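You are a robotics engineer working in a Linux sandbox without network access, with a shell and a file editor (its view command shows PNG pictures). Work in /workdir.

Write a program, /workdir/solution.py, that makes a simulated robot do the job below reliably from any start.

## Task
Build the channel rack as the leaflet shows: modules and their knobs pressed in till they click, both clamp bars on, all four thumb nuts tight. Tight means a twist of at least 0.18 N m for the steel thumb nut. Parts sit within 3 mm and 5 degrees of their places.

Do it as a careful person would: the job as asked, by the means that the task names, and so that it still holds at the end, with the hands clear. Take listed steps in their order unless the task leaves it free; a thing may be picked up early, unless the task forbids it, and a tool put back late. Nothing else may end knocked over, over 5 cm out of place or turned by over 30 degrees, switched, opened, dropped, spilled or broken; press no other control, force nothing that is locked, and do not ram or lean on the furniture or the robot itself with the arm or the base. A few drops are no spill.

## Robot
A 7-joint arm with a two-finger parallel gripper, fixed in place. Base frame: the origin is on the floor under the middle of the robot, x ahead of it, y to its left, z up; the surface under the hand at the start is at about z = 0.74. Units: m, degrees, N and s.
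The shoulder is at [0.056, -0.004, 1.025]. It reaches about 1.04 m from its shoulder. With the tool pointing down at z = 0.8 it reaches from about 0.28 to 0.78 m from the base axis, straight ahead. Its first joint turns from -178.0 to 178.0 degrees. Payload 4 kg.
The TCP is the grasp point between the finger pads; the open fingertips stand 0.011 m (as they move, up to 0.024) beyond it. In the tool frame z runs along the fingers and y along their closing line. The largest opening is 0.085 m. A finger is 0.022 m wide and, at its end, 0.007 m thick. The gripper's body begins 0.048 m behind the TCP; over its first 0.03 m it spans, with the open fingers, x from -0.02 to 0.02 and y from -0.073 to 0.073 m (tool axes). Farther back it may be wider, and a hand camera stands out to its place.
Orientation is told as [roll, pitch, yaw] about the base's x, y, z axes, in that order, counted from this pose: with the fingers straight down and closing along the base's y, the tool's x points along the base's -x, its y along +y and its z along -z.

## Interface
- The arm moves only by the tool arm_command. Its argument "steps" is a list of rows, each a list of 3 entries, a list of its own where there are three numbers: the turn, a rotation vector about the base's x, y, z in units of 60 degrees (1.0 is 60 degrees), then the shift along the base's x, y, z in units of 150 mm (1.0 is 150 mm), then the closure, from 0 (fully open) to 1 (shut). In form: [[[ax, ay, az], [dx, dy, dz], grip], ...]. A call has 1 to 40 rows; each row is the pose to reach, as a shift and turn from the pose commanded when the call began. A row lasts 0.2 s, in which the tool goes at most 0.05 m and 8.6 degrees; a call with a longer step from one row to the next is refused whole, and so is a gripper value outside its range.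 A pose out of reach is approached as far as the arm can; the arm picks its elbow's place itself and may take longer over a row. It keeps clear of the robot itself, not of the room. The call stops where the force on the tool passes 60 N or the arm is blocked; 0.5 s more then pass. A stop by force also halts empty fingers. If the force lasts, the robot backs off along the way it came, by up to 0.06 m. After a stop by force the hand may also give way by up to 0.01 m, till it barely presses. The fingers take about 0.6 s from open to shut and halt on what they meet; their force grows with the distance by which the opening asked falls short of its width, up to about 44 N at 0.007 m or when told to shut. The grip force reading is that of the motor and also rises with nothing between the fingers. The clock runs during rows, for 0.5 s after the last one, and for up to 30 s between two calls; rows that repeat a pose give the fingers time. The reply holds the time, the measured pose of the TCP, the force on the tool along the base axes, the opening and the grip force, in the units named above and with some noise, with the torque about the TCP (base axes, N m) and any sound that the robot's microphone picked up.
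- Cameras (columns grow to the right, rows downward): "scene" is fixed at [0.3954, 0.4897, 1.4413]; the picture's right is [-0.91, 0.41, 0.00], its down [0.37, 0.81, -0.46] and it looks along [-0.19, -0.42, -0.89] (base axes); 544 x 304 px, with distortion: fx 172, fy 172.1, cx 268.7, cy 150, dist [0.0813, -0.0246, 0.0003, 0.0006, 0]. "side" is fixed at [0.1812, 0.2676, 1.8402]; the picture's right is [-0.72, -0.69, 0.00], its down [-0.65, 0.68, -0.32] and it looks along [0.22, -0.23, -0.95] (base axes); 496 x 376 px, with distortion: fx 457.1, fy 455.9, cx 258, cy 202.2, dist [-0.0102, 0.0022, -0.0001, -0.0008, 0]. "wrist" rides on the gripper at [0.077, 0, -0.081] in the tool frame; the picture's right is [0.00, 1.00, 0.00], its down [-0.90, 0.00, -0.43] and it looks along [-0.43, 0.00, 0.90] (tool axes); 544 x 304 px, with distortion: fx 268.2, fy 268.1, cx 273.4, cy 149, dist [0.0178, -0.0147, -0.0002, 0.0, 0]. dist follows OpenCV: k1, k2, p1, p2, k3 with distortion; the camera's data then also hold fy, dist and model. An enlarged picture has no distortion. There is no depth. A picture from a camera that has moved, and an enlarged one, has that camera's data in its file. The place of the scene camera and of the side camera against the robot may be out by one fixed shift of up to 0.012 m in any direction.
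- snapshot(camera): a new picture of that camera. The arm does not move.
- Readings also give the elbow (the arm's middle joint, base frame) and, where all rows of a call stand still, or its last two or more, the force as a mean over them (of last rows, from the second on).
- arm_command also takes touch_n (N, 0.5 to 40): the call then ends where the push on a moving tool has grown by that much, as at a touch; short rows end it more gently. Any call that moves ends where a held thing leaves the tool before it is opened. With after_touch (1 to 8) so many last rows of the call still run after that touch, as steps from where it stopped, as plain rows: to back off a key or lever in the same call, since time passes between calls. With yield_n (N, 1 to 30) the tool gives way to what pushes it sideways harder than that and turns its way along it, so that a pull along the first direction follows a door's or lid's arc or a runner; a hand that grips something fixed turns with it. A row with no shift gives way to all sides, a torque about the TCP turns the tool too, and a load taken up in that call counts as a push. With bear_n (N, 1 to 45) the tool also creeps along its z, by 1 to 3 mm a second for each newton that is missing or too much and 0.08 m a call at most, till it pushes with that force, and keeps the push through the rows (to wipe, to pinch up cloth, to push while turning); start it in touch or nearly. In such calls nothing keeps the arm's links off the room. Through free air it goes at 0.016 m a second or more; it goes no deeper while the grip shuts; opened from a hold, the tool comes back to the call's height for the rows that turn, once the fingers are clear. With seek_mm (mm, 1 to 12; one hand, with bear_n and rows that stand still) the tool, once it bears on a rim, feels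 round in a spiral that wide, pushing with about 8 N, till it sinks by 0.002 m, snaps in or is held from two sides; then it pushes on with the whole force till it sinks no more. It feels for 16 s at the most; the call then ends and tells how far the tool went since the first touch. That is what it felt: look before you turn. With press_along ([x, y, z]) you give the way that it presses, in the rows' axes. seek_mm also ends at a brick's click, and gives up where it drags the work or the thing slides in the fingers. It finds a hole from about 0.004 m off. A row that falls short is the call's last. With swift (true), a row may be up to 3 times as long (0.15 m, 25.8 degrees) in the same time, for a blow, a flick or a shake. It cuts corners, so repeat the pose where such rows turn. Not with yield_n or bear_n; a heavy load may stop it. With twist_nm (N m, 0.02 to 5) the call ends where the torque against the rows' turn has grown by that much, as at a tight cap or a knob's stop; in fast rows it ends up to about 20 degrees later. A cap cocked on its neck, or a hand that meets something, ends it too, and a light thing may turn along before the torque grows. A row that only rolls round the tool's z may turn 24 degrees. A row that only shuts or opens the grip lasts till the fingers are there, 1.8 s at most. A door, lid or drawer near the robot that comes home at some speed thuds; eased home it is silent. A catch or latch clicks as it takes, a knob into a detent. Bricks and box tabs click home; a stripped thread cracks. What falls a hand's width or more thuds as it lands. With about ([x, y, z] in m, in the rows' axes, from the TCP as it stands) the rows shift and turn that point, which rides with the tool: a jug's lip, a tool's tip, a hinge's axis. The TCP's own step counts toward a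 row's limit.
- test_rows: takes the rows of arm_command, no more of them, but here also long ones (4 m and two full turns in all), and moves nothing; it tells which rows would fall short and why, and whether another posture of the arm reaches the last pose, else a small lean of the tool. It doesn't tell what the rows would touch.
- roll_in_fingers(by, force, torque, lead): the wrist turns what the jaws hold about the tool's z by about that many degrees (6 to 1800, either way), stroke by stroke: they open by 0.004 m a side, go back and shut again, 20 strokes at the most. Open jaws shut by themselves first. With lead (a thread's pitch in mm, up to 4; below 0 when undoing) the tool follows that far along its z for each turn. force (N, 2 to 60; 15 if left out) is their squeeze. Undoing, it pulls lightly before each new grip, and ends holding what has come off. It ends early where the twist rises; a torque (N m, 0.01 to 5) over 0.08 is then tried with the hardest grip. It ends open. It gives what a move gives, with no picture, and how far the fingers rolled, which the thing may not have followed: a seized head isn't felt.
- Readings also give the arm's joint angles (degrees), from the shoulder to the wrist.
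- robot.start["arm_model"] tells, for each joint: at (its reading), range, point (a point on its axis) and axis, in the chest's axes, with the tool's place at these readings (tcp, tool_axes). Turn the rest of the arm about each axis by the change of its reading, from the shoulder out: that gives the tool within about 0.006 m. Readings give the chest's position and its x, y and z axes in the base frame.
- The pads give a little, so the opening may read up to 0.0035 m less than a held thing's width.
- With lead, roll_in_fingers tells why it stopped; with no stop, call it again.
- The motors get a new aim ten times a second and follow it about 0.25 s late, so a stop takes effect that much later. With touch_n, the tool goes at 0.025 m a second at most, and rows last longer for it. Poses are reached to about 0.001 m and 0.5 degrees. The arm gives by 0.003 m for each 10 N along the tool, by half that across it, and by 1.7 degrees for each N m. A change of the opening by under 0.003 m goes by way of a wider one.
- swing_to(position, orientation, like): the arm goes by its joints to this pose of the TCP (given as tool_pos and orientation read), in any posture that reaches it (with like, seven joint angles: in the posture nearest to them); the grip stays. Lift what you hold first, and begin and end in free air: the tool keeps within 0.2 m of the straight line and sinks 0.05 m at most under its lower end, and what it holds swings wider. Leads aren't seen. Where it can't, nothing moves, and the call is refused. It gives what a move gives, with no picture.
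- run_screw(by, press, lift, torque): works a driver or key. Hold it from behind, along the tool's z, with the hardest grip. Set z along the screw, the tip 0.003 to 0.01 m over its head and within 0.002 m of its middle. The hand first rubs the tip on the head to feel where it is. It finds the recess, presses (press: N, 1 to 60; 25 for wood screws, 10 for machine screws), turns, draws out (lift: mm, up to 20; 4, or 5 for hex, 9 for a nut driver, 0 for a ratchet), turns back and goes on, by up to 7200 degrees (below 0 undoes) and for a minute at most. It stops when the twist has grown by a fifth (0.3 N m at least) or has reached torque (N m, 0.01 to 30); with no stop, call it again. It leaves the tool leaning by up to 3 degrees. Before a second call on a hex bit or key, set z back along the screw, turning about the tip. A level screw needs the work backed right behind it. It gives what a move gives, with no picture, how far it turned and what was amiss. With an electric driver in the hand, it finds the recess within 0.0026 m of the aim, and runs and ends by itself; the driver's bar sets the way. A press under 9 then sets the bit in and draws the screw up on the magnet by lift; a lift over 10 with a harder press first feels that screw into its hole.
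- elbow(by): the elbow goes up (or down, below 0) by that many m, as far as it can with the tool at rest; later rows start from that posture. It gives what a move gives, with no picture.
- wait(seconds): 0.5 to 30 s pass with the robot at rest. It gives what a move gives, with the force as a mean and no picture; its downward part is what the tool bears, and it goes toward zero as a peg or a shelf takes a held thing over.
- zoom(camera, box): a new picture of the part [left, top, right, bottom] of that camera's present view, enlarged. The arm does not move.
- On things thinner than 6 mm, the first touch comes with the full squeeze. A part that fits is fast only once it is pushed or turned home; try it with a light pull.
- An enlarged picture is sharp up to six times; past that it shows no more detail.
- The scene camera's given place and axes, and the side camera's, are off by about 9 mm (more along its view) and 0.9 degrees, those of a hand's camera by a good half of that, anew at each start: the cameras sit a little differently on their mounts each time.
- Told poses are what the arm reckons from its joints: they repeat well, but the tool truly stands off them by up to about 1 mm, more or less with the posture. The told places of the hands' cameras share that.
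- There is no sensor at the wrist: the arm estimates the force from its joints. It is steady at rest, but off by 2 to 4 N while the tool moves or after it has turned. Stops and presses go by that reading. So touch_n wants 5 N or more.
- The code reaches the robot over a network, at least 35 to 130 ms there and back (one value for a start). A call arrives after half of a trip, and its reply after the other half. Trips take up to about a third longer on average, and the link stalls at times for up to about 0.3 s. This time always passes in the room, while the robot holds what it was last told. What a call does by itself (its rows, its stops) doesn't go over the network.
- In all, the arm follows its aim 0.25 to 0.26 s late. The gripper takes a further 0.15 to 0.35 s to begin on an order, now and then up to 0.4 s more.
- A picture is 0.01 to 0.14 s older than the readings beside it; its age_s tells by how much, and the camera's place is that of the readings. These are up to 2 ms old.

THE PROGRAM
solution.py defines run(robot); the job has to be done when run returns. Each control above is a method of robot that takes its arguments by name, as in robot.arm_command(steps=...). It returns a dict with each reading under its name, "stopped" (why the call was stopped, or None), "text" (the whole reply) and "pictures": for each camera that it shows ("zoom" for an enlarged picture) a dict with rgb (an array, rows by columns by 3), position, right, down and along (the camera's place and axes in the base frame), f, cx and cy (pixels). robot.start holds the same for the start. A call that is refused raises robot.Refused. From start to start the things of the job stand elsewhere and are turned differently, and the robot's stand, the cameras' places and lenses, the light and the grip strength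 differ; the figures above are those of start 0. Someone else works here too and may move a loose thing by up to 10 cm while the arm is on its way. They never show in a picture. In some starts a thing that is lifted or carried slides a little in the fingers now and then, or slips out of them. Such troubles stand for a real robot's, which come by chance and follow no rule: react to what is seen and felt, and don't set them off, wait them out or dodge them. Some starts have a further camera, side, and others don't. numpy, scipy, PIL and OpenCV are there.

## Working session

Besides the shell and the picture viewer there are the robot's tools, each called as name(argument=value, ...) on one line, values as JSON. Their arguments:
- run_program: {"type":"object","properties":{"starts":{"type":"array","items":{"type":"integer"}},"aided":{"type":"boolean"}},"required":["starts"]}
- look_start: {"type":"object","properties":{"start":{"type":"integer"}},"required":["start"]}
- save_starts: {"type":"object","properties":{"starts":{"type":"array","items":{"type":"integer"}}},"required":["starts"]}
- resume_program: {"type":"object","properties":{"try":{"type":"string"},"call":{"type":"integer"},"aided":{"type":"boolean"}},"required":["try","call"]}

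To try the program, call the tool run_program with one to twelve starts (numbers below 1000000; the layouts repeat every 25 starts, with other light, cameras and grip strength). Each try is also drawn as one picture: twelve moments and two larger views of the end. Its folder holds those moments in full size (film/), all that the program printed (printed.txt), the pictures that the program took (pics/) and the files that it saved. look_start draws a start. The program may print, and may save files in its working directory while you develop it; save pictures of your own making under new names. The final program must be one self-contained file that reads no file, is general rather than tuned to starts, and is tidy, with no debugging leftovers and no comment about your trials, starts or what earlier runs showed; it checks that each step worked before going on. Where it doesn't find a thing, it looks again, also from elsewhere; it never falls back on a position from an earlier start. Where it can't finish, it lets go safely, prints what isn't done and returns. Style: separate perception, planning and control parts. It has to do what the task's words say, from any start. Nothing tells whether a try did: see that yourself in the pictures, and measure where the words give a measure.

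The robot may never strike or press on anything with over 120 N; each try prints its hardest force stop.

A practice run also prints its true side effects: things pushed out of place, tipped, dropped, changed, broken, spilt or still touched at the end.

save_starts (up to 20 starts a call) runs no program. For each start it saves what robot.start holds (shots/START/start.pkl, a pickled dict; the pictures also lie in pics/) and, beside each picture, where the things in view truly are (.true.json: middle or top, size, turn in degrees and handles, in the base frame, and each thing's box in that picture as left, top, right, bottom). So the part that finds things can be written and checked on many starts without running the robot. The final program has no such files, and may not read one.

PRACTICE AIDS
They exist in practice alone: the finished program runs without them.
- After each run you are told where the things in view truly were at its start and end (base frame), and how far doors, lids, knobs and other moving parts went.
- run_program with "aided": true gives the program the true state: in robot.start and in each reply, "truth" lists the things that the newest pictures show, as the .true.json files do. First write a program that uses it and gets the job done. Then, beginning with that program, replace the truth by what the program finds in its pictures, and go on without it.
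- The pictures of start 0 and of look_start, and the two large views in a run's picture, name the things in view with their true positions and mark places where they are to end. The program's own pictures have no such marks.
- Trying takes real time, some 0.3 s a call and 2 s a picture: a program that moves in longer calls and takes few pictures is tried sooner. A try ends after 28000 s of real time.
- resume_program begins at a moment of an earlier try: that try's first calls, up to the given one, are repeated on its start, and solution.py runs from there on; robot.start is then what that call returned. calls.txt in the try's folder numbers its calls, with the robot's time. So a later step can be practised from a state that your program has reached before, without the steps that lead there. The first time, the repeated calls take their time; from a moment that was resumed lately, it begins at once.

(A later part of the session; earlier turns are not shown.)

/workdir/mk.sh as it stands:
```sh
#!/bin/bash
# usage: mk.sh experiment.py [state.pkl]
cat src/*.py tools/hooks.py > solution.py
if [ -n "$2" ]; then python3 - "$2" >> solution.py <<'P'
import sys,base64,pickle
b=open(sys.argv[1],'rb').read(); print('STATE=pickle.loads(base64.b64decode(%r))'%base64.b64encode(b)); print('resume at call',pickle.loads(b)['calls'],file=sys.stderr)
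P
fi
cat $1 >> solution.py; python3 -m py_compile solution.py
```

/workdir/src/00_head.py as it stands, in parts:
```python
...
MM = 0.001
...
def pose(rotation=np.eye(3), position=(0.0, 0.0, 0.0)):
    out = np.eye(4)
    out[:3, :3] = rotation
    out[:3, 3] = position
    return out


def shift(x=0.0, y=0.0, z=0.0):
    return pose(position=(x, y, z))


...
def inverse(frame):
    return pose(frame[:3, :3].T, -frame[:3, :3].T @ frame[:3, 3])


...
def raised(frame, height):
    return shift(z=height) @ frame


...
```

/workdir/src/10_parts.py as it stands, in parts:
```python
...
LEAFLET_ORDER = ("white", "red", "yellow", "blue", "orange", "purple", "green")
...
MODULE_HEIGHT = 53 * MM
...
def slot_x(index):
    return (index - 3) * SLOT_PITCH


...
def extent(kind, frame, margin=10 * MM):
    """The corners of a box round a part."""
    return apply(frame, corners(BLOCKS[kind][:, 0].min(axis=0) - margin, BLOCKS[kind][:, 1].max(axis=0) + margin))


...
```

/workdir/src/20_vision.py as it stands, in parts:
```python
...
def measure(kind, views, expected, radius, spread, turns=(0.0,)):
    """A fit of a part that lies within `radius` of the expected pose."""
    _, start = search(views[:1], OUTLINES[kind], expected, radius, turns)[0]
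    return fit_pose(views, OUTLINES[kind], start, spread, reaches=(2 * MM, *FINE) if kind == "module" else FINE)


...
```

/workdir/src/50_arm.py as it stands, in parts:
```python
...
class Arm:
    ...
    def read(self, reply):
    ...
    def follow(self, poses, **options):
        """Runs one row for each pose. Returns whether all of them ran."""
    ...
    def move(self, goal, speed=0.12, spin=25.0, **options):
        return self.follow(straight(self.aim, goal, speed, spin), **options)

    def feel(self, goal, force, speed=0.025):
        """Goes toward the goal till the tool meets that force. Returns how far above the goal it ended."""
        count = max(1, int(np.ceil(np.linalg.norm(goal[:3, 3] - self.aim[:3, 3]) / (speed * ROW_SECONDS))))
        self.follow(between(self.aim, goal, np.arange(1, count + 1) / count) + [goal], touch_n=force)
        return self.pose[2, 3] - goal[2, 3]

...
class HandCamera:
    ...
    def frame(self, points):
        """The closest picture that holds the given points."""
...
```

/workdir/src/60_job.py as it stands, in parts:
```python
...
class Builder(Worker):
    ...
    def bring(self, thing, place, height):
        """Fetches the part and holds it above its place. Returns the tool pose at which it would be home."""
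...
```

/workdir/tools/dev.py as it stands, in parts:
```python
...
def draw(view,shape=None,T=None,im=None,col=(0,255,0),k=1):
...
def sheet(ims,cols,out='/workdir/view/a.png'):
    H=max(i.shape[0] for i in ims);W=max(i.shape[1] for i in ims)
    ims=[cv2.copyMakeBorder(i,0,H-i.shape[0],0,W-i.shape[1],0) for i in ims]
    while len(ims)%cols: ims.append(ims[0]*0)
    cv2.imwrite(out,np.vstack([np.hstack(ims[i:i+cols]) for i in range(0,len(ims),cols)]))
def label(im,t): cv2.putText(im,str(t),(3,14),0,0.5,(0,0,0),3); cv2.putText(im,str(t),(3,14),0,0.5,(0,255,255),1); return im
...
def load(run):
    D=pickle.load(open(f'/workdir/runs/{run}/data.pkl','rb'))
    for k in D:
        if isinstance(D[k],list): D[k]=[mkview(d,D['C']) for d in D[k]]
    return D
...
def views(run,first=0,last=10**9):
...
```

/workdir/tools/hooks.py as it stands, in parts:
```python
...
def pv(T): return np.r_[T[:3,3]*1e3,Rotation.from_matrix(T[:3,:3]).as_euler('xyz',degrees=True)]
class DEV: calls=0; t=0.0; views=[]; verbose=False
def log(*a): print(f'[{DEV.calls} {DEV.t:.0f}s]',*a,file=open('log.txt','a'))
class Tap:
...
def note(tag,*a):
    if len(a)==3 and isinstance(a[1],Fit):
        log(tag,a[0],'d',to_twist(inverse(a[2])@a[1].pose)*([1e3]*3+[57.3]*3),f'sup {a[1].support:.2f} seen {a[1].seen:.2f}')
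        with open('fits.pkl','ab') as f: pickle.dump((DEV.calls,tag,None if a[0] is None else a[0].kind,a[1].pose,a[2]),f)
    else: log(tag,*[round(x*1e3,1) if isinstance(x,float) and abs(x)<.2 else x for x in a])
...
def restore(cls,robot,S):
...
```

```bash
cd /workdir; for s in 4 18; do echo == $s; grep -v -E 'saved|entry|File|\^\^|~~' runs/015_start$s/log.txt | cut -c1-200 | sed 's/stopped in row \([0-9]*\): the force on the tool changed.*|/touch \1|/' ; done; ls runs/015_start0 runs/015_start0/film
```

```text
== 4
[53 112s] close look white module d [-0.01  1.24 -0.91  0.18 -0.3  -0.03] sup 0.95 seen 0.61
[56 116s] gripped white module [  38.02   -0.25   12.16 -150.1    -0.28   89.97] 11.9 30.000000000000043
[60 131s] in hand white module d [ 0.66 -2.02 -1.08 -0.11 -0.01 -0.05] sup 0.84 seen 0.50
[61 131s] rack None d [ 0.03 -0.01  0.42  0.02 -0.01 -0.03] sup 0.95 seen 0.23
[63 134s] entered -0.1 [ 1.2 -0.3 -2.5]
[64 137s] arm_command 12 {'touch_n': 22.0} pos [ 512.3 -270.4  841.4] F [-4.1, 2.6, 0.9] M [-0.26, -0.11, -0.09] w 0.0119 | stopped in row 11: the force on the tool changed by as much as was asked; t 
[64 137s] pressed 5.4    [-4.1  2.6  0.9]
[68 143s] close look red module d [-0.47 -0.2  -0.45  0.52 -0.68 -0.22] sup 0.96 seen 0.87
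[71 147s] gripped red module [ 33.39   0.32  27.19 180.     0.    90.09] 11.9 0.0
[74 153s] in hand red module d [ 0.01  1.04  0.1  -0.75 -0.    0.28] sup 0.99 seen 0.46
[75 153s] rack None d [-0.03  0.25  0.58 -0.04  0.    0.02] sup 0.86 seen 0.45
[77 156s] entered -0.8 [-1.6  0.8 -1.7]
[78 160s] arm_command 12 {'touch_n': 22.0} pos [ 478.7 -296.1  831.5] F [0.7, -0.6, 1.1] M [0.14, 0.33, 0.03] w 0.0119 | touch 12| h
[78 160s] pressed -1.1   snap [ 0.7 -0.6  1.1]
[82 166s] close look yellow module d [-0.25 -0.07 -0.3   0.34 -1.64 -0.01] sup 0.94 seen 0.87
[85 171s] gripped yellow module [ 32.67   0.46  27.1  179.5    0.4   90.17] 11.9 0.0
[88 178s] in hand yellow module d [-0.05  1.03 -0.2  -0.98 -0.    0.09] sup 0.94 seen 0.46
[89 178s] rack None d [-0.36 -0.07  0.4  -0.1   0.01  0.02] sup 0.81 seen 0.54
[91 181s] entered -0.6 [ 0.   0.5 -1.4]
[92 183s] arm_command 12 {'touch_n': 22.0} pos [ 447.5 -324.4  842.4] F [-2.8, 1.3, -0.9] M [0.05, -0.13, -0.29] w 0.0119 | stopped in row 10: the force on the tool changed by as much as was asked; t 
[92 183s] pressed 10.1    [-2.8  1.3 -0.9]
[97 195s] close look blue module d [-0.37 -1.15 -0.38  1.16 -1.37 -0.3 ] sup 0.81 seen 0.87
[100 199s] gripped blue module [ 33.25  -0.02  27.49 180.    -0.1   90.12] 11.9 0.0
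[104 211s] in hand blue module d [ 0.21  1.42  0.44 -0.74  0.01  0.28] sup 1.00 seen 0.46
[105 211s] rack None d [-0.08 -0.36  0.29 -0.04 -0.03  0.06] sup 0.83 seen 0.53
[107 214s] entered -0.2 [-0.9 -0.6 -1.6]
[108 217s] arm_command 12 {'touch_n': 22.0} pos [ 418.3 -354.5  831.3] F [-4.3, 2.0, 18.6] M [0.2, -0.11, 0.0] w 0.0119 | None | heard: snap
[108 217s] pressed -1.1   snap [-4.3  2.  18.6]
[112 224s] close look orange module d [-0.2  -0.28 -0.55  0.32 -1.25  0.  ] sup 0.95 seen 0.87
[115 229s] gripped orange module [ 34.1   -0.08  27.03 180.    -0.1   90.12] 11.9 0.0
[118 236s] in hand orange module d [ 0.33 -1.86  0.31 -0.58  0.    0.07] sup 0.92 seen 0.46
[119 236s] rack None d [-0.14 -0.55  0.52 -0.01 -0.04  0.16] sup 0.82 seen 0.44
[121 239s] entered -0.8 [-0.6 -0.2 -2.7]
[122 242s] arm_command 12 {'touch_n': 22.0} pos [ 386.3 -382.8  840.2] F [-0.6, -2.0, 0.8] M [0.64, 0.0, 0.01] w 0.0119 | touch 10| 
[122 242s] pressed 8.0    [-0.6 -2.   0.8]
[126 250s] close look purple module d [ 0.25 -2.5   0.59  1.18  0.27 -0.03] sup 0.98 seen 0.86
[129 254s] gripped purple module [ 31.46  -0.03  31.63 175.2    0.1   89.99] 11.9 5.000000000000138
[132 264s] in hand purple module d [ 0.54 -0.39  0.49  1.    0.01  0.3 ] sup 0.76 seen 0.47
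[133 264s] rack None d [0.24 0.2  0.29 0.04 0.08 0.02] sup 0.68 seen 0.38
[135 267s] entered -0.1 [-0.2  0.4 -1.6]
[136 270s] arm_command 12 {'touch_n': 22.0} pos [ 356.9 -411.3  839.8] F [-1.2, -0.6, 0.4] M [0.06, -0.14, -0.05] w 0.0119 | stopped in row 10: the force on the tool changed by as much as was asked; t
[136 270s] pressed 5.3    [-1.2 -0.6  0.4]
[140 278s] close look green module d [-0.11 -0.36  0.06  0.56 -0.74 -0.35] sup 0.91 seen 0.86
[143 282s] gripped green module [ 33.42  -0.06  26.79 179.9   -0.1   89.95] 11.9 0.0
[146 291s] in hand green module d [-0.24  1.3  -0.03 -0.33 -0.01  0.8 ] sup 0.72 seen 0.46
[147 291s] rack None d [ 0.02 -0.58  0.39  0.01 -0.07  0.19] sup 0.57 seen 0.27
[147 291s] Traceback (most recent call last):
    fit(th,sc.place(kind,slot_x(LEAFLET_ORDER.index(c)),y)); save(w,c+kind)
    home = self.bring(thing, place, MODULE_HEIGHT + 10 * MM)
    return self.check_rack() @ inverse(self.scene.rack) @ place @ inverse(load.seat)
    raise Trouble("the rack is not where it was seen")
<run_path>.Trouble: the rack is not where it was seen

== 18
[54 107s] close look white module d [ 0.67 -1.36 -1.05 -0.76 -0.54 -0.08] sup 0.80 seen 0.71
[57 111s] gripped white module [  -8.78  -33.89   29.5  -179.97  -34.9     0.1 ] 23.9 35.00000000000002
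[62 126s] in hand white module d [ 0.26 -1.13 -0.44  0.19  0.17  0.21] sup 0.93 seen 0.63
[63 126s] rack None d [ 0.05 -0.42  0.07  0.    0.04 -0.  ] sup 0.90 seen 0.36
[65 130s] entered -0.2 [-0.5 -0.5 -2.7]
[66 132s] arm_command 12 {'touch_n': 22.0} pos [553.  126.9 836.5] F [-0.2, 1.2, 1.1] M [-0.08, 0.24, -0.29] w 0.0239 | touch 12| he
[66 132s] pressed 1.5   snap [-0.2  1.2  1.1]
[71 142s] close look red module d [-0.66 -0.1  -0.42  0.23 -0.69  0.06] sup 0.99 seen 0.87
[74 146s] gripped red module [  33.79    0.26   27.11 -179.5     0.     89.97] 12.0 0.0
[77 153s] in hand red module d [-0.01  0.95  0.06 -0.68 -0.    0.27] sup 0.98 seen 0.47
[78 153s] rack None d [ 0.08 -0.11  0.13  0.08  0.01  0.12] sup 0.84 seen 0.46
[80 156s] entered 0.2 [-0.3  0.3 -1.6]
[81 159s] arm_command 12 {'touch_n': 22.0} pos [554.9  75.5 832.8] F [-2.1, -1.4, 2.6] M [0.08, 0.12, -0.07] w 0.012 | touch 12| hea
[81 159s] pressed 0.8   snap [-2.1 -1.4  2.6]
[86 169s] close look yellow module d [ 0.31 -0.4  -0.58  0.32  1.15 -0.03] sup 0.85 seen 0.88
[89 173s] gripped yellow module [  34.76    0.63   26.86 -179.7     0.     89.89] 12.0 0.0
[92 182s] in hand yellow module d [-0.37  1.3   0.01 -0.29  0.   -0.04] sup 0.99 seen 0.47
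[93 182s] rack None d [-0.49  0.41  0.57  0.   -0.03  0.14] sup 0.77 seen 0.48
[95 185s] entered -0.8 [ 0.4  0.9 -1.9]
[96 188s] arm_command 12 {'touch_n': 22.0} pos [554.6  33.3 832.7] F [0.2, -2.1, -1.5] M [0.19, -0.1, 0.02] w 0.012 | touch 12| hear
[96 188s] pressed 0.5   snap [ 0.2 -2.1 -1.5]
[100 196s] close look blue module d [ 0.22 -0.66  0.19  0.16 -0.69 -0.  ] sup 1.00 seen 0.88
[103 200s] gripped blue module [ 34.24   0.33  28.76 179.8   -0.3   89.72] 12.0 0.0
[106 209s] in hand blue module d [-0.08  0.55  0.62 -0.52 -0.01 -0.15] sup 1.00 seen 0.48
[107 209s] rack None d [-0.22 -0.22  0.17  0.05 -0.01  0.14] sup 0.89 seen 0.53
[109 212s] entered 1.0 [ 0.4  0.6 -1.1]
[110 215s] arm_command 12 {'touch_n': 22.0} pos [555.9  -8.3 832.7] F [-4.0, -0.5, 17.5] M [0.03, 0.41, 0.04] w 0.012 | None | heard: snap
[110 215s] pressed -0.2   snap [-4.  -0.5 17.5]
[114 225s] close look orange module d [-0.11 -0.03 -0.32 -0.36 -0.4  -0.5 ] sup 0.73 seen 0.93
[117 230s] gripped orange module [ -5.12 -33.32  28.55 179.81 -14.9    0.37] 23.9 14.999999999999945
[122 243s] in hand orange module d [-0.21  0.15  0.06  0.57 -0.15  0.12] sup 0.66 seen 0.72
[123 243s] rack None d [-0.02 -0.52  0.3   0.04 -0.05  0.01] sup 0.97 seen 0.29
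[125 246s] entered -0.6 [ 0.7 -0.1 -2.4]
[126 250s] arm_command 12 {'touch_n': 22.0} pos [558.2 -48.9 834.5] F [-2.9, 0.8, 2.8] M [0.0, -0.36, 0.3] w 0.0239 | touch 12| hear
[126 250s] pressed 0.2   snap [-2.9  0.8  2.8]
[130 258s] close look purple module d [ 0.16 -0.85 -0.05  0.23  0.87  0.1 ] sup 0.95 seen 0.88
[133 263s] gripped purple module [  34.61    0.38   27.47 -180.      0.4    90.35] 12.0 0.0
[136 273s] in hand purple module d [-0.2  -2.19  0.82  0.03 -0.    0.39] sup 0.89 seen 0.47
[137 273s] rack None d [-0.3  -0.69  0.41 -0.04 -0.07  0.11] sup 0.82 seen 0.35
[139 276s] entered -0.2 [-0.3 -1.5 -1. ]
[140 279s] arm_command 12 {'touch_n': 22.0} pos [555.4 -92.4 839.9] F [-1.0, -1.0, -0.6] M [0.03, 0.17, -0.24] w 0.012 | touch 10| 
[140 279s] pressed 7.7    [-1.  -1.  -0.6]
[144 286s] close look green module d [ 0.11 -0.26  0.24  0.4  -1.11 -0.23] sup 0.93 seen 0.87
[147 291s] gripped green module [ 34.56   0.4   27.2  179.9    0.1   90.28] 12.0 0.0
[150 300s] in hand green module d [-0.18 -0.23 -0.12 -0.1   0.    0.37] sup 0.98 seen 0.48
[151 300s] rack None d [-0.55 -0.64  0.32 -0.05 -0.11  0.09] sup 0.62 seen 0.28
[153 303s] entered -0.6 [-1.4 -0.2 -3.3]
[154 306s] arm_command 12 {'touch_n': 22.0} pos [ 559.9 -134.5  832.3] F [-1.1, 0.6, 1.3] M [0.0, 0.01, 0.0] w 0.012 | touch 12| hea
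[154 306s] pressed -0.7   snap [-1.1  0.6  1.3]
[158 314s] close look red knob d [ 0.58 -0.01 -0.05  0.   -0.   -0.  ] sup 0.68 seen 1.00
[161 318s] gripped red knob [ -0.29  -0.4   11.21 179.79   0.24  30.43] 20.3 0.0
[164 328s] in hand red knob d [ 0.56 -0.44 -0.03  0.03 -0.04  0.  ] sup 0.97 seen 0.66
[165 328s] rack None d [ 0.13 -0.57  0.55  0.1  -0.02  0.14] sup 0.73 seen 0.44
[167 332s] arm_command 12 {'touch_n': 6.0} pos [606.7  77.1 837.4] F [1.0, 0.4, 0.0] M [0.03, -0.21, 0.02] w 0.0203 | touch 8| hear
[167 332s] entered -0.4  snap [1.  0.4 0. ]
[169 334s] pressed -0.1  snap  [-3.5 -0.8 16.9]
[174 341s] close look yellow knob d [ 0.16  0.06 -0.06  0.   -0.    0.  ] sup 0.71 seen 1.00
[177 346s] gripped yellow knob [   0.18   -0.21   11.31 -179.87   -0.06   68.32] 20.0 0.0
[180 352s] in hand yellow knob d [ 0.54 -0.29 -0.03  0.04 -0.01  0.  ] sup 0.99 seen 0.66
[181 352s] rack None d [ 0.1  -0.79  0.57  0.03  0.09 -0.1 ] sup 0.71 seen 0.50
[183 357s] arm_command 12 {'touch_n': 6.0} pos [607.8  35.1 837.8] F [2.2, -0.4, -2.8] M [-0.17, 0.15, 0.15] w 0.02 | touch 8| hear
[183 357s] entered -0.1  snap [ 2.2 -0.4 -2.8]
[185 358s] pressed -0.2  snap  [-5.3 -0.3 17.1]
[190 367s] close look blue knob d [-0.4   0.24 -0.04  0.   -0.    0.  ] sup 0.86 seen 1.00
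[193 371s] gripped blue knob [ -1.39  -0.11  12.68 166.83  -6.82  63.47] 20.0 14.999978787577204
[196 379s] in hand blue knob d [ 0.36 -0.43 -0.    0.01 -0.01 -0.  ] sup 0.93 seen 0.66
[197 379s] rack None d [-0.05  0.26  0.8   0.19 -0.06  0.02] sup 0.78 seen 0.63
[199 383s] arm_command 12 {'touch_n': 6.0} pos [607.6  -6.8 838.7] F [-1.5, 0.0, -0.5] M [-0.12, -0.19, 0.01] w 0.02 | touch 8| hea
[199 383s] entered -0.8  snap [-1.5  0.  -0.5]
[201 384s] pressed -0.8  snap  [-8.1 -1.3 16.5]
[206 392s] close look orange knob d [-0.58 -0.55 -0.05  0.   -0.    0.  ] sup 0.74 seen 1.00
[209 397s] gripped orange knob [  -0.06    0.23   10.69 -179.94   -0.08   55.72] 19.5 0.0
[212 404s] in hand orange knob d [-0.04 -0.25  0.01  0.01 -0.01 -0.  ] sup 0.98 seen 0.65
[213 404s] rack None d [-0.15 -0.84  0.64  0.08  0.05  0.01] sup 0.69 seen 0.48
[215 408s] arm_command 12 {'touch_n': 6.0} pos [610.3 -48.2 843.3] F [0.7, -1.5, 0.8] M [0.2, 0.22, 0.1] w 0.0195 | touch 6| 
[215 408s] entered 6.0   [ 0.7 -1.5  0.8]
[217 409s] arm_command 5 {'touch_n': 22.0} pos [610.3 -48.1 840.6] F [-0.4, 0.0, -1.6] M [-0.16, 0.01, -0.2] w 0.0192 | touch 5| 
[217 409s] pressed 3.0    [-0.4  0.  -1.6]
[222 417s] close look purple knob d [-0.72 -0.48 -0.01  0.   -0.    0.  ] sup 0.81 seen 1.00
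[225 422s] gripped purple knob [ -0.4   -0.84  11.86 179.91   0.11   3.53] 19.2 0.0
[228 430s] in hand purple knob d [-0.42 -1.2   0.02 -0.   -0.01  0.  ] sup 0.95 seen 0.65
[229 430s] rack None d [-0.26 -0.82  0.56  0.08 -0.02  0.02] sup 0.69 seen 0.41
[231 434s] arm_command 12 {'touch_n': 6.0} pos [617.8 -91.  859.2] F [0.5, 0.5, 0.6] M [0.0, 0.19, -0.09] w 0.0192 | touch 6| 
[231 434s] entered 20.6   [0.5 0.5 0.6]
[233 435s] arm_command 8 {'touch_n': 22.0} pos [619.1 -91.1 858.2] F [-0.4, 1.7, 1.5] M [-0.12, -0.15, -0.14] w 0.0192 | touch 6| 
[233 435s] pressed 19.5    [-0.4  1.7  1.5]
[239 448s] close look green knob d [-0.61  0.06  0.01  0.   -0.   -0.  ] sup 0.78 seen 1.00
[242 453s] gripped green knob [  -3.58    0.1    12.1  -179.74   -5.      0.4 ] 20.3 4.9999901865669365
[245 462s] in hand green knob d [-0.11 -0.26  0.01 -0.01 -0.01 -0.  ] sup 0.84 seen 0.69
[246 462s] rack None d [-0.39  0.16  0.54  0.08  0.15 -0.34] sup 0.65 seen 0.34
[248 465s] arm_command 12 {'touch_n': 6.0} pos [ 615.  -132.6  845.8] F [-1.9, 0.2, 1.4] M [-0.1, -0.09, 0.07] w 0.0203 | touch 6| 
[248 465s] entered 7.3   [-1.9  0.2  1.4]
[250 467s] arm_command 5 {'touch_n': 22.0} pos [ 614.9 -132.5  845.5] F [0.0, 1.0, 0.4] M [-0.03, 0.1, -0.06] w 0.0203 | touch 5| 
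[250 467s] pressed 6.9    [0.  1.  0.4]
runs/015_start0:
calls.txt
film
film.png
fits.pkl
log.txt
pics
printed.txt
solution.py
state_fail.pkl
state_survey.pkl
state_whitemodule.pkl
views.pkl

runs/015_start0/film:
00_0s.png
01_14s.png
02_27s.png
03_32s.png
04_49s.png
05_63s.png
06_76s.png
07_92s.png
08_121s.png
09_128s.png
10_144s.png
11_156s.png
```

```bash
cd /workdir; cat > /tmp/a.py <<'E'
exec(open('/workdir/tools/dev.py').read())
V=views('015_start4',86,150)
print([v.call for v in V])
ims=[label(draw(v),v.call) for v in V if v.call in (89,105,119,133,147,148)]
sheet(ims,2)
E
python3 /tmp/a.py
```

```text
[88, 89, 97, 104, 105, 112, 118, 119, 126, 132, 133, 140, 146, 147, 148]
```

View /workdir/view/a.png

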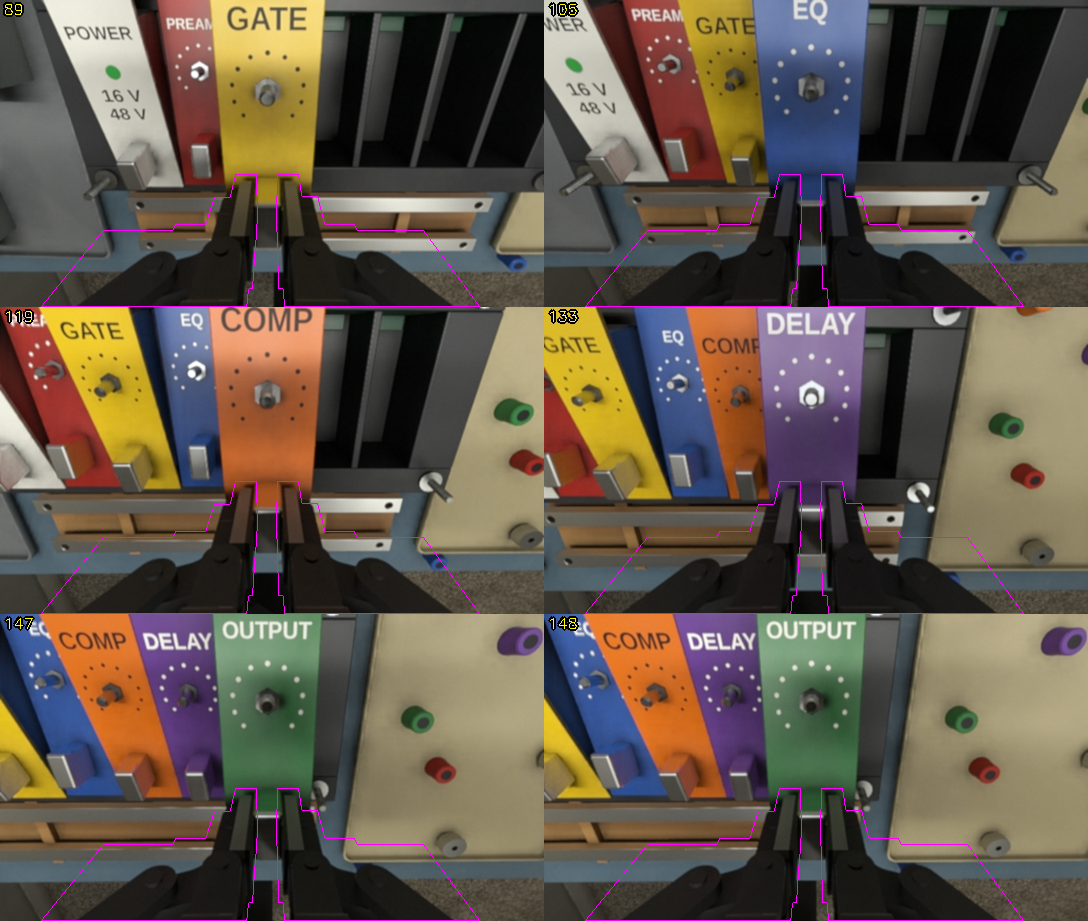

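```bash
cd /workdir; cat > exp6.py <<'E'


def run(robot):
  try:
    w=restore(Builder,Tap(robot),STATE); sc=w.scene; arm=w.arm
    c='yellow'; th=[t for t in sc.loose if t.kind=='module' and t.colour==c][0]
    place=sc.place('module',slot_x(LEAFLET_ORDER.index(c)),0)
    home=w.bring(th,place,MODULE_HEIGHT+10*MM)
    entry = shift(*(0.5 * MM * sc.rack[:3, 1])) @ home
    arm.move(raised(entry, MODULE_HEIGHT + MM), speed=0.02)
    arm.feel(raised(entry, MODULE_HEIGHT - 15 * MM), 8.0)
    arm.move(raised(entry,20*MM),speed=0.02)
    R=sc.rack[:3,:3]
    for h in np.arange(18,-16,-2.):
        g=raised(home,h*MM); arm.sounds=''
        arm.follow([g]*4); arm.commanded=shift(*arm.bias)@g
        log('h',h,'at',(arm.pose[:3,3]-home[:3,3])@R*1e3,'rot',Rotation.from_matrix(arm.pose[:3,:3]@home[:3,:3].T).as_rotvec(degrees=True)@R,'F',arm.force@R,'M',np.array(DEV.reply['moment'])@R,arm.sounds)
        if h%6==0:
            v=w.camera.frame(extent('module',arm.pose@w.load.seat))
            f=measure('module',[v],v.tool@w.load.seat,3*MM,(2,2,8,5,1,1)); note('inhand',th,f,v.tool@w.load.seat); log('  rel',pv(inverse(place)@f.pose))
        if abs(arm.force[2])>48: break
  except Exception as e:
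    log(traceback.format_exc()); print(repr(e))
E
./mk.sh exp6.py runs/015_start4/state_redmodule.pkl
```

```text
resume at call 80
```

resume_program(try="015_start4", call=80)

```text
start 4: the program ran to its end; ended at 207 s after 35 calls; force stops 0; side effects: mr gate is still touched; picture: runs/016_start4/film.png
truly, at the start (base frame, m): rack case middle [0.442, -0.379, 0.785], turned -135.0 degrees; clamp bar middle [0.332, -0.261, 0.761], turned -135.0 degrees; clamp bar middle [0.367, -0.296, 0.761], turned -135.0 degrees; white power module middle [0.138, -0.779, 0.777], turned 47.0 degrees; red preamp module middle [0.552, -0.114, 0.781], turned -137.0 degrees; yellow gate module middle [0.716, -0.183, 0.781], turned -137.0 degrees; blue equaliser module middle [0.751, 0.032, 0.777], turned -13.0 degrees; orange compressor module middle [0.663, -0.232, 0.781], turned -137.0 degrees; purple delay module middle [0.769, -0.133, 0.781], turned -137.0 degrees; green output module middle [0.606, -0.064, 0.781], turned -137.0 degrees; red knob middle [0.188, -0.53, 0.753], turned -89.0 degrees; yellow knob middle [0.527, -0.466, 0.749], turned -46.0 degrees; blue knob middle [0.135, -0.404, 0.749], turned 148.0 degrees; orange knob middle [0.316, -0.61, 0.753], turned 121.0 degrees; purple knob middle [0.244, -0.63, 0.753], turned 84.0 degrees; green knob middle [0.246, -0.542, 0.753], turned 28.0 degrees
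truly, at the end (base frame, m): rack case middle [0.442, -0.379, 0.785], turned -135.0 degrees; clamp bar middle [0.332, -0.261, 0.761], turned -135.0 degrees; clamp bar middle [0.367, -0.296, 0.761], turned -135.0 degrees; white power module middle [0.532, -0.29, 0.806], turned -135.0 degrees; red preamp module middle [0.502, -0.32, 0.792], turned -135.0 degrees; yellow gate module middle [0.472, -0.349, 0.792], turned -135.0 degrees; blue equaliser module middle [0.751, 0.032, 0.777], turned -13.0 degrees; orange compressor module middle [0.663, -0.232, 0.781], turned -137.0 degrees; purple delay module middle [0.769, -0.133, 0.781], turned -137.0 degrees; green output module middle [0.606, -0.064, 0.781], turned -137.0 degrees; red knob middle [0.188, -0.53, 0.753], turned -89.0 degrees; yellow knob middle [0.527, -0.466, 0.749], turned -46.0 degrees; blue knob middle [0.135, -0.404, 0.749], turned 148.0 degrees; orange knob middle [0.316, -0.61, 0.753], turned 121.0 degrees; purple knob middle [0.244, -0.63, 0.753], turned 84.0 degrees; green knob middle [0.246, -0.542, 0.753], turned 28.0 degrees
```

```bash
cd /workdir; cut -c1-220 runs/016_start4/log.txt
```

```text
[82 166s] close look yellow module d [-0.06  0.14 -0.2   0.36 -1.9  -0.01] sup 0.95 seen 0.87
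[85 171s] gripped yellow module [ 31.86   0.12  27.4  179.5    0.4   89.77] 11.9 0.0
[88 178s] in hand yellow module d [ 0.24 -0.65 -0.07 -0.51 -0.   -0.2 ] sup 0.92 seen 0.46
[89 178s] rack None d [-0.28  0.07  0.51 -0.11  0.02 -0.01] sup 0.79 seen 0.53
[93 184s] h 18.0 at [ 0.18 -0.36 18.36] rot [-0.01 -0.03 -0.  ] F [-0.22  0.52 -2.51] M [-0.33 -0.15 -0.19]  
[94 184s] inhand yellow module d [ 0.01 -0.1   0.15 -1.18 -0.    0.01] sup 0.93 seen 0.46
[94 184s]   rel [ 0.19 -0.14 18.96 -1.22 -0.04 -0.03]
[95 186s] h 16.0 at [ 0.2  -0.65 16.05] rot [-0.01 -0.03 -0.  ] F [-0.25  0.08 -2.95] M [-0.18 -0.22 -0.09]  
[96 187s] h 14.0 at [ 0.2  -0.36 14.35] rot [-0.01 -0.03 -0.  ] F [-0.33 -0.42 -2.57] M [-0.04 -0.34 -0.06]  
[97 188s] h 12.0 at [ 0.35 -0.93 11.45] rot [-0.01 -0.03 -0.  ] F [ 0.49 -0.95 -2.8 ] M [-0.11 -0.05 -0.1 ]  
[98 188s] inhand yellow module d [ 0.02 -0.17  0.06 -1.12 -0.    0.01] sup 0.92 seen 0.46
[98 188s]   rel [ 0.1  -1.43 12.18 -1.18 -0.03 -0.04]
[99 190s] h 10.0 at [ 0.18 -1.37 10.06] rot [-0.01 -0.03 -0.  ] F [ 1.23 -0.74 -3.06] M [-0.18 -0.04 -0.45]  
[100 191s] h 8.0 at [ 0.04 -1.23  7.76] rot [-0.01 -0.03 -0.  ] F [ 1.79 -0.95 -2.7 ] M [-0.07  0.11 -0.29]  
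[101 193s] h 6.0 at [-0.04 -0.74  6.06] rot [-0.01 -0.03 -0.  ] F [ 1.51 -0.47 -2.75] M [-0.29  0.15 -0.32]  
[102 193s] inhand yellow module d [ 0.07 -0.06 -0.02 -0.06  0.01 -0.09] sup 0.90 seen 0.46
[102 193s]   rel [-0.18 -0.82  6.1  -0.11 -0.02 -0.12]
[103 194s] h 4.0 at [ 0.   -1.01  3.66] rot [-0.01 -0.03 -0.  ] F [ 1.54  0.12 -2.28] M [-0.27  0.04 -0.21]  
[104 196s] h 2.0 at [ 0.07 -1.08  1.86] rot [-0.01 -0.03 -0.  ] F [ 1.94  0.31 -2.12] M [-0.25  0.18 -0.18]  
[105 197s] h 0.0 at [-0.14 -1.01  1.06] rot [ 0.19 -0.03 -0.  ] F [ 1.91  0.71 -0.77] M [-0.25  0.12 -0.37]  
[106 197s] inhand yellow module d [ 0.03 -0.37 -0.55  0.2   0.03 -0.02] sup 1.00 seen 0.47
[106 197s]   rel [-0.15 -0.95  1.57  0.28 -0.01 -0.05]
[107 198s] arm_command 4 {} pos [ 449.6 -327.   833.6] F [-1.58, -1.27, 3.09] M [0.31, 0.16, -0.32] w 0.0119 | None | heard: snap
[107 198s] h -2.0 at [ 0.49 -0.61  0.68] rot [ 0.09 -0.13 -0.  ] F [ 2.02 -0.21  3.09] M [-0.33  0.1  -0.32]  snap
[108 200s] h -4.0 at [ 0.42 -0.68  0.58] rot [ 0.19 -0.13 -0.  ] F [ 2.2  -2.07  7.26] M [-0.34  0.01 -0.32]  
[109 201s] h -6.0 at [ 0.42 -0.68  0.58] rot [ 0.19 -0.13 -0.  ] F [ 2.43 -3.93 10.71] M [-0.06 -0.13 -0.36]  
[110 201s] inhand yellow module d [ 0.02 -0.47 -0.43 -0.58 -0.    0.  ] sup 1.00 seen 0.47
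[110 201s]   rel [ 0.04 -1.01  0.61 -0.41 -0.13 -0.02]
[111 202s] h -8.0 at [ 0.21 -0.76  0.36] rot [ 0.29 -0.13 -0.  ] F [ 2.41 -5.18 14.18] M [-0.11 -0.14 -0.32]  
[112 204s] h -10.0 at [ 0.14 -0.68 -0.14] rot [ 0.29 -0.13 -0.  ] F [ 2.6  -6.14 17.03] M [-0.11 -0.08 -0.21]  
[113 205s] h -12.0 at [ 0.21 -0.33 -1.34] rot [ 0.39 -0.13 -0.  ] F [ 2.43 -5.94 17.11] M [-0.22 -0.11 -0.14]  
[114 205s] inhand yellow module d [ 0.02 -1.1   1.13 -0.33  0.01 -0.01] sup 1.00 seen 0.46
[114 205s]   rel [-0.04 -1.05  0.47 -0.03 -0.13 -0.06]
[115 206s] h -14.0 at [ 0.05 -0.15 -1.81] rot [ 0.39 -0.13 -0.  ] F [ 2.74 -6.15 20.36] M [-0.18 -0.17 -0.19]  
```

```bash
cd /workdir; cat > exp6.py <<'E'


def run(robot):
  try:
    w=restore(Builder,Tap(robot),STATE); sc=w.scene; arm=w.arm
    c='yellow'; th=[t for t in sc.loose if t.kind=='module' and t.colour==c][0]
    place=sc.place('module',slot_x(LEAFLET_ORDER.index(c)),0)
    home=w.bring(th,place,MODULE_HEIGHT+10*MM)
    entry = shift(*(0.5 * MM * sc.rack[:3, 1])) @ home
    arm.move(raised(entry, MODULE_HEIGHT + MM), speed=0.02)
    arm.feel(raised(entry, MODULE_HEIGHT - 15 * MM), 8.0)
    arm.move(raised(entry,20*MM),speed=0.02)
    R=sc.rack[:3,:3]
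    for dx,dy in ((0,0),(0,1),(0,2),(0,3),(0,-1),(0,-2),(0,-3),(1,0),(2,0),(-1,0),(-2,0),(0,1),(0,0)):
        g=shift(*(R@(dx,dy,0)*MM))@home; arm.sounds=''
        arm.move(raised(g,20*MM),speed=0.02)
        F0=arm.force@R
        left=arm.feel(raised(g,6*MM),7.)
        v=w.camera.frame(extent('module',arm.pose@w.load.seat))
        f=measure('module',[v],v.tool@w.load.seat,3*MM,(2,2,8,5,1,1))
        log('try',dx,dy,'left %.1f'%(left*1e3),'at',(arm.pose[:3,3]-home[:3,3])@R*1e3,'F0',F0,'F',arm.force@R,arm.sounds,'  rel',pv(inverse(place)@f.pose))
        arm.move(raised(g,20*MM),speed=0.02)
  except Exception as e:
    log(traceback.format_exc()); print(repr(e))
E
./mk.sh exp6.py runs/015_start4/state_redmodule.pkl
```

```text
resume at call 80
```

resume_program(try="015_start4", call=80)

```text
start 4: the program ran to its end; ended at 234 s after 64 calls; force stops 0; side effects: mr gate is still touched; picture: runs/017_start4/film.png
truly, at the start (base frame, m): rack case middle [0.442, -0.379, 0.785], turned -135.0 degrees; clamp bar middle [0.332, -0.261, 0.761], turned -135.0 degrees; clamp bar middle [0.367, -0.296, 0.761], turned -135.0 degrees; white power module middle [0.138, -0.779, 0.777], turned 47.0 degrees; red preamp module middle [0.552, -0.114, 0.781], turned -137.0 degrees; yellow gate module middle [0.716, -0.183, 0.781], turned -137.0 degrees; blue equaliser module middle [0.751, 0.032, 0.777], turned -13.0 degrees; orange compressor module middle [0.663, -0.232, 0.781], turned -137.0 degrees; purple delay module middle [0.769, -0.133, 0.781], turned -137.0 degrees; green output module middle [0.606, -0.064, 0.781], turned -137.0 degrees; red knob middle [0.188, -0.53, 0.753], turned -89.0 degrees; yellow knob middle [0.527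, -0.466, 0.749], turned -46.0 degrees; blue knob middle [0.135, -0.404, 0.749], turned 148.0 degrees; orange knob middle [0.316, -0.61, 0.753], turned 121.0 degrees; purple knob middle [0.244, -0.63, 0.753], turned 84.0 degrees; green knob middle [0.246, -0.542, 0.753], turned 28.0 degrees
truly, at the end (base frame, m): rack case middle [0.442, -0.379, 0.785], turned -135.0 degrees; clamp bar middle [0.332, -0.261, 0.761], turned -135.0 degrees; clamp bar middle [0.367, -0.296, 0.761], turned -135.0 degrees; white power module middle [0.532, -0.29, 0.806], turned -135.0 degrees; red preamp module middle [0.502, -0.32, 0.792], turned -135.0 degrees; yellow gate module middle [0.471, -0.349, 0.812], turned -135.0 degrees; blue equaliser module middle [0.751, 0.032, 0.777], turned -13.0 degrees; orange compressor module middle [0.663, -0.232, 0.781], turned -137.0 degrees; purple delay module middle [0.769, -0.133, 0.781], turned -137.0 degrees; green output module middle [0.606, -0.064, 0.781], turned -137.0 degrees; red knob middle [0.188, -0.53, 0.753], turned -89.0 degrees; yellow knob middle [0.527, -0.466, 0.749], turned -46.0 degrees; blue knob middle [0.135, -0.404, 0.749], turned 148.0 degrees; orange knob middle [0.316, -0.61, 0.753], turned 121.0 degrees; purple knob middle [0.244, -0.63, 0.753], turned 84.0 degrees; green knob middle [0.246, -0.542, 0.753], turned 28.0 degrees
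```

```bash
cd /workdir; grep -v arm_command runs/017_start4/log.txt | cut -c1-220 
```

```text
[82 166s] close look yellow module d [-0.05  0.11 -0.22  0.32 -1.7   0.01] sup 0.95 seen 0.86
[85 171s] gripped yellow module [  33.8     0.07   27.89 -179.9     0.3    89.85] 11.9 0.0
[88 178s] in hand yellow module d [ 0.27  0.92 -0.21 -0.48 -0.   -0.13] sup 0.94 seen 0.47
[89 178s] rack None d [-0.29 -0.05  0.47 -0.13 -0.04  0.08] sup 0.83 seen 0.49
[95 185s] try 0 0 left 0.6 at [0.06 0.35 6.4 ] F0 [ 0.07  0.07 -1.6 ] F [-0.78  0.92 -3.2 ]      rel [-0.05 -0.08  6.64 -0.14 -0.02 -0.12]
[99 189s] try 0 1 left 0.2 at [-0.08  0.95  6.2 ] F0 [-0.35  0.21 -4.  ] F [ 2.19 -0.34 -0.1 ]      rel [-0.22  0.47  6.41 -0.22 -0.03 -0.12]
[103 193s] try 0 2 left 0.1 at [-0.09  1.37  6.1 ] F0 [ 1.27  0.29 -1.8 ] F [0.06 1.77 0.6 ]      rel [-0.16  0.8   6.23 -0.24 -0.05 -0.15]
[107 197s] try 0 3 left 0.4 at [-0.22  1.75  6.38] F0 [ 1.   -2.54  0.8 ] F [-1.9  -1.92 -1.8 ]      rel [-0.36  1.53  6.56 -0.83 -0.05 -0.11]
[111 201s] try 0 -1 left 0.8 at [0.63 0.2  6.88] F0 [ 0.7   2.41 -6.2 ] F [-1.5   4.17  0.8 ]      rel [ 0.51 -2.63  7.41 -2.09 -0.15 -0.04]
[115 205s] try 0 -2 left 6.7 at [-0.07 -0.39 12.58] F0 [-1.66  6.43 -4.  ] F [-0.85  0.42 -1.3 ]      rel [-0.16 -1.48 13.47 -0.08 -0.33 -0.02]
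[119 209s] try 0 -3 left 2.0 at [0.16 0.09 8.11] F0 [-1.43  2.68 -1.3 ] F [ 1.05  2.34 -3.2 ]      rel [ 0.05  0.07  8.52 -0.15 -0.16 -0.03]
[123 212s] try 1 0 left 1.6 at [ 0.53 -0.31  7.42] F0 [ 0.61  6.01 -2.6 ] F [ 0.05  3.75 -0.6 ]      rel [ 0.41 -0.35  7.83  0.05 -0.16  0.04]
[127 216s] try 2 0 left 1.8 at [0.98 0.1  7.87] F0 [ 0.34  3.61 -6.1 ] F [-1.07  2.89  2.6 ]      rel [ 0.7  -0.23  8.09  0.27  0.11 -0.02]
[131 220s] try -1 0 left -0.6 at [-0.55 -0.15  5.46] F0 [-0.07  0.64 -2.2 ] F [-1.86  4.09  1.6 ]      rel [-0.65  0.03  6.32  1.06 -0.27 -0.15]
[135 225s] try -2 0 left 0.4 at [-0.47 -0.59  6.48] F0 [ 0.7   2.27 -2.4 ] F [ 1.13  1.28 -0.7 ]      rel [-0.59 -0.31  7.35  0.75  0.02 -0.14]
[139 228s] try 0 1 left -0.4 at [0.85 0.81 5.47] F0 [-2.19 -0.22 -3.5 ] F [-1.12 -2.55  1.6 ]      rel [0.63 0.68 5.89 0.33 0.18 0.01]
[143 232s] try 0 0 left -0.0 at [ 0.9  -0.15  5.68] F0 [ 0.98  1.42 -0.9 ] F [ 0.43 -0.56 -1.6 ]      rel [ 0.64 -0.17  6.07  0.28  0.17  0.02]
```

```bash
cd /workdir; cat > /tmp/a.py <<'E'
exec(open('/workdir/tools/dev.py').read())
V=views('015_start18',183,260)
print([v.call for v in V])
ims=[label(draw(v),v.call) for v in V if v.call in (184,188,216,220,249,253)]
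sheet(ims,2)
E
python3 /tmp/a.py; grep -E "^\[(21[2-9]|24[5-9]|25)" runs/015_start18/log.txt | cut -c1-200
```

```text
[184, 188, 190, 196, 197, 200, 204, 206, 212, 213, 216, 220, 222, 228, 229, 232, 236, 239, 245, 246, 249, 253]
[212 404s] in hand orange knob d [-0.04 -0.25  0.01  0.01 -0.01 -0.  ] sup 0.98 seen 0.65
[213 404s] rack None d [-0.15 -0.84  0.64  0.08  0.05  0.01] sup 0.69 seen 0.48
[214 406s] entry orange knob [ 0.23  0.11  0.3  -4.4  -3.06  4.29]
[215 408s] arm_command 12 {'touch_n': 6.0} pos [610.3 -48.2 843.3] F [0.7, -1.5, 0.8] M [0.2, 0.22, 0.1] w 0.0195 | stopped in row 6: the force on the tool changed by as much as was asked; th | 
[215 408s] entered 6.0   [ 0.7 -1.5  0.8]
[217 409s] arm_command 5 {'touch_n': 22.0} pos [610.3 -48.1 840.6] F [-0.4, 0.0, -1.6] M [-0.16, 0.01, -0.2] w 0.0192 | stopped in row 5: the force on the tool changed by as much as was asked; th | 
[217 409s] pressed 3.0    [-0.4  0.  -1.6]
[245 462s] in hand green knob d [-0.11 -0.26  0.01 -0.01 -0.01 -0.  ] sup 0.84 seen 0.69
[246 462s] rack None d [-0.39  0.16  0.54  0.08  0.15 -0.34] sup 0.65 seen 0.34
[247 464s] entry green knob [ 0.28 -0.59 -0.24 -9.49 -1.15 -2.06]
[248 465s] arm_command 12 {'touch_n': 6.0} pos [ 615.  -132.6  845.8] F [-1.9, 0.2, 1.4] M [-0.1, -0.09, 0.07] w 0.0203 | stopped in row 6: the force on the tool changed by as much as was asked; th | 
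[248 465s] entered 7.3   [-1.9  0.2  1.4]
[250 467s] arm_command 5 {'touch_n': 22.0} pos [ 614.9 -132.5  845.5] F [0.0, 1.0, 0.4] M [-0.03, 0.1, -0.06] w 0.0203 | stopped in row 5: the force on the tool changed by as much as was asked; th | 
[250 467s] pressed 6.9    [0.  1.  0.4]
[253 470s] saved greenknob
```

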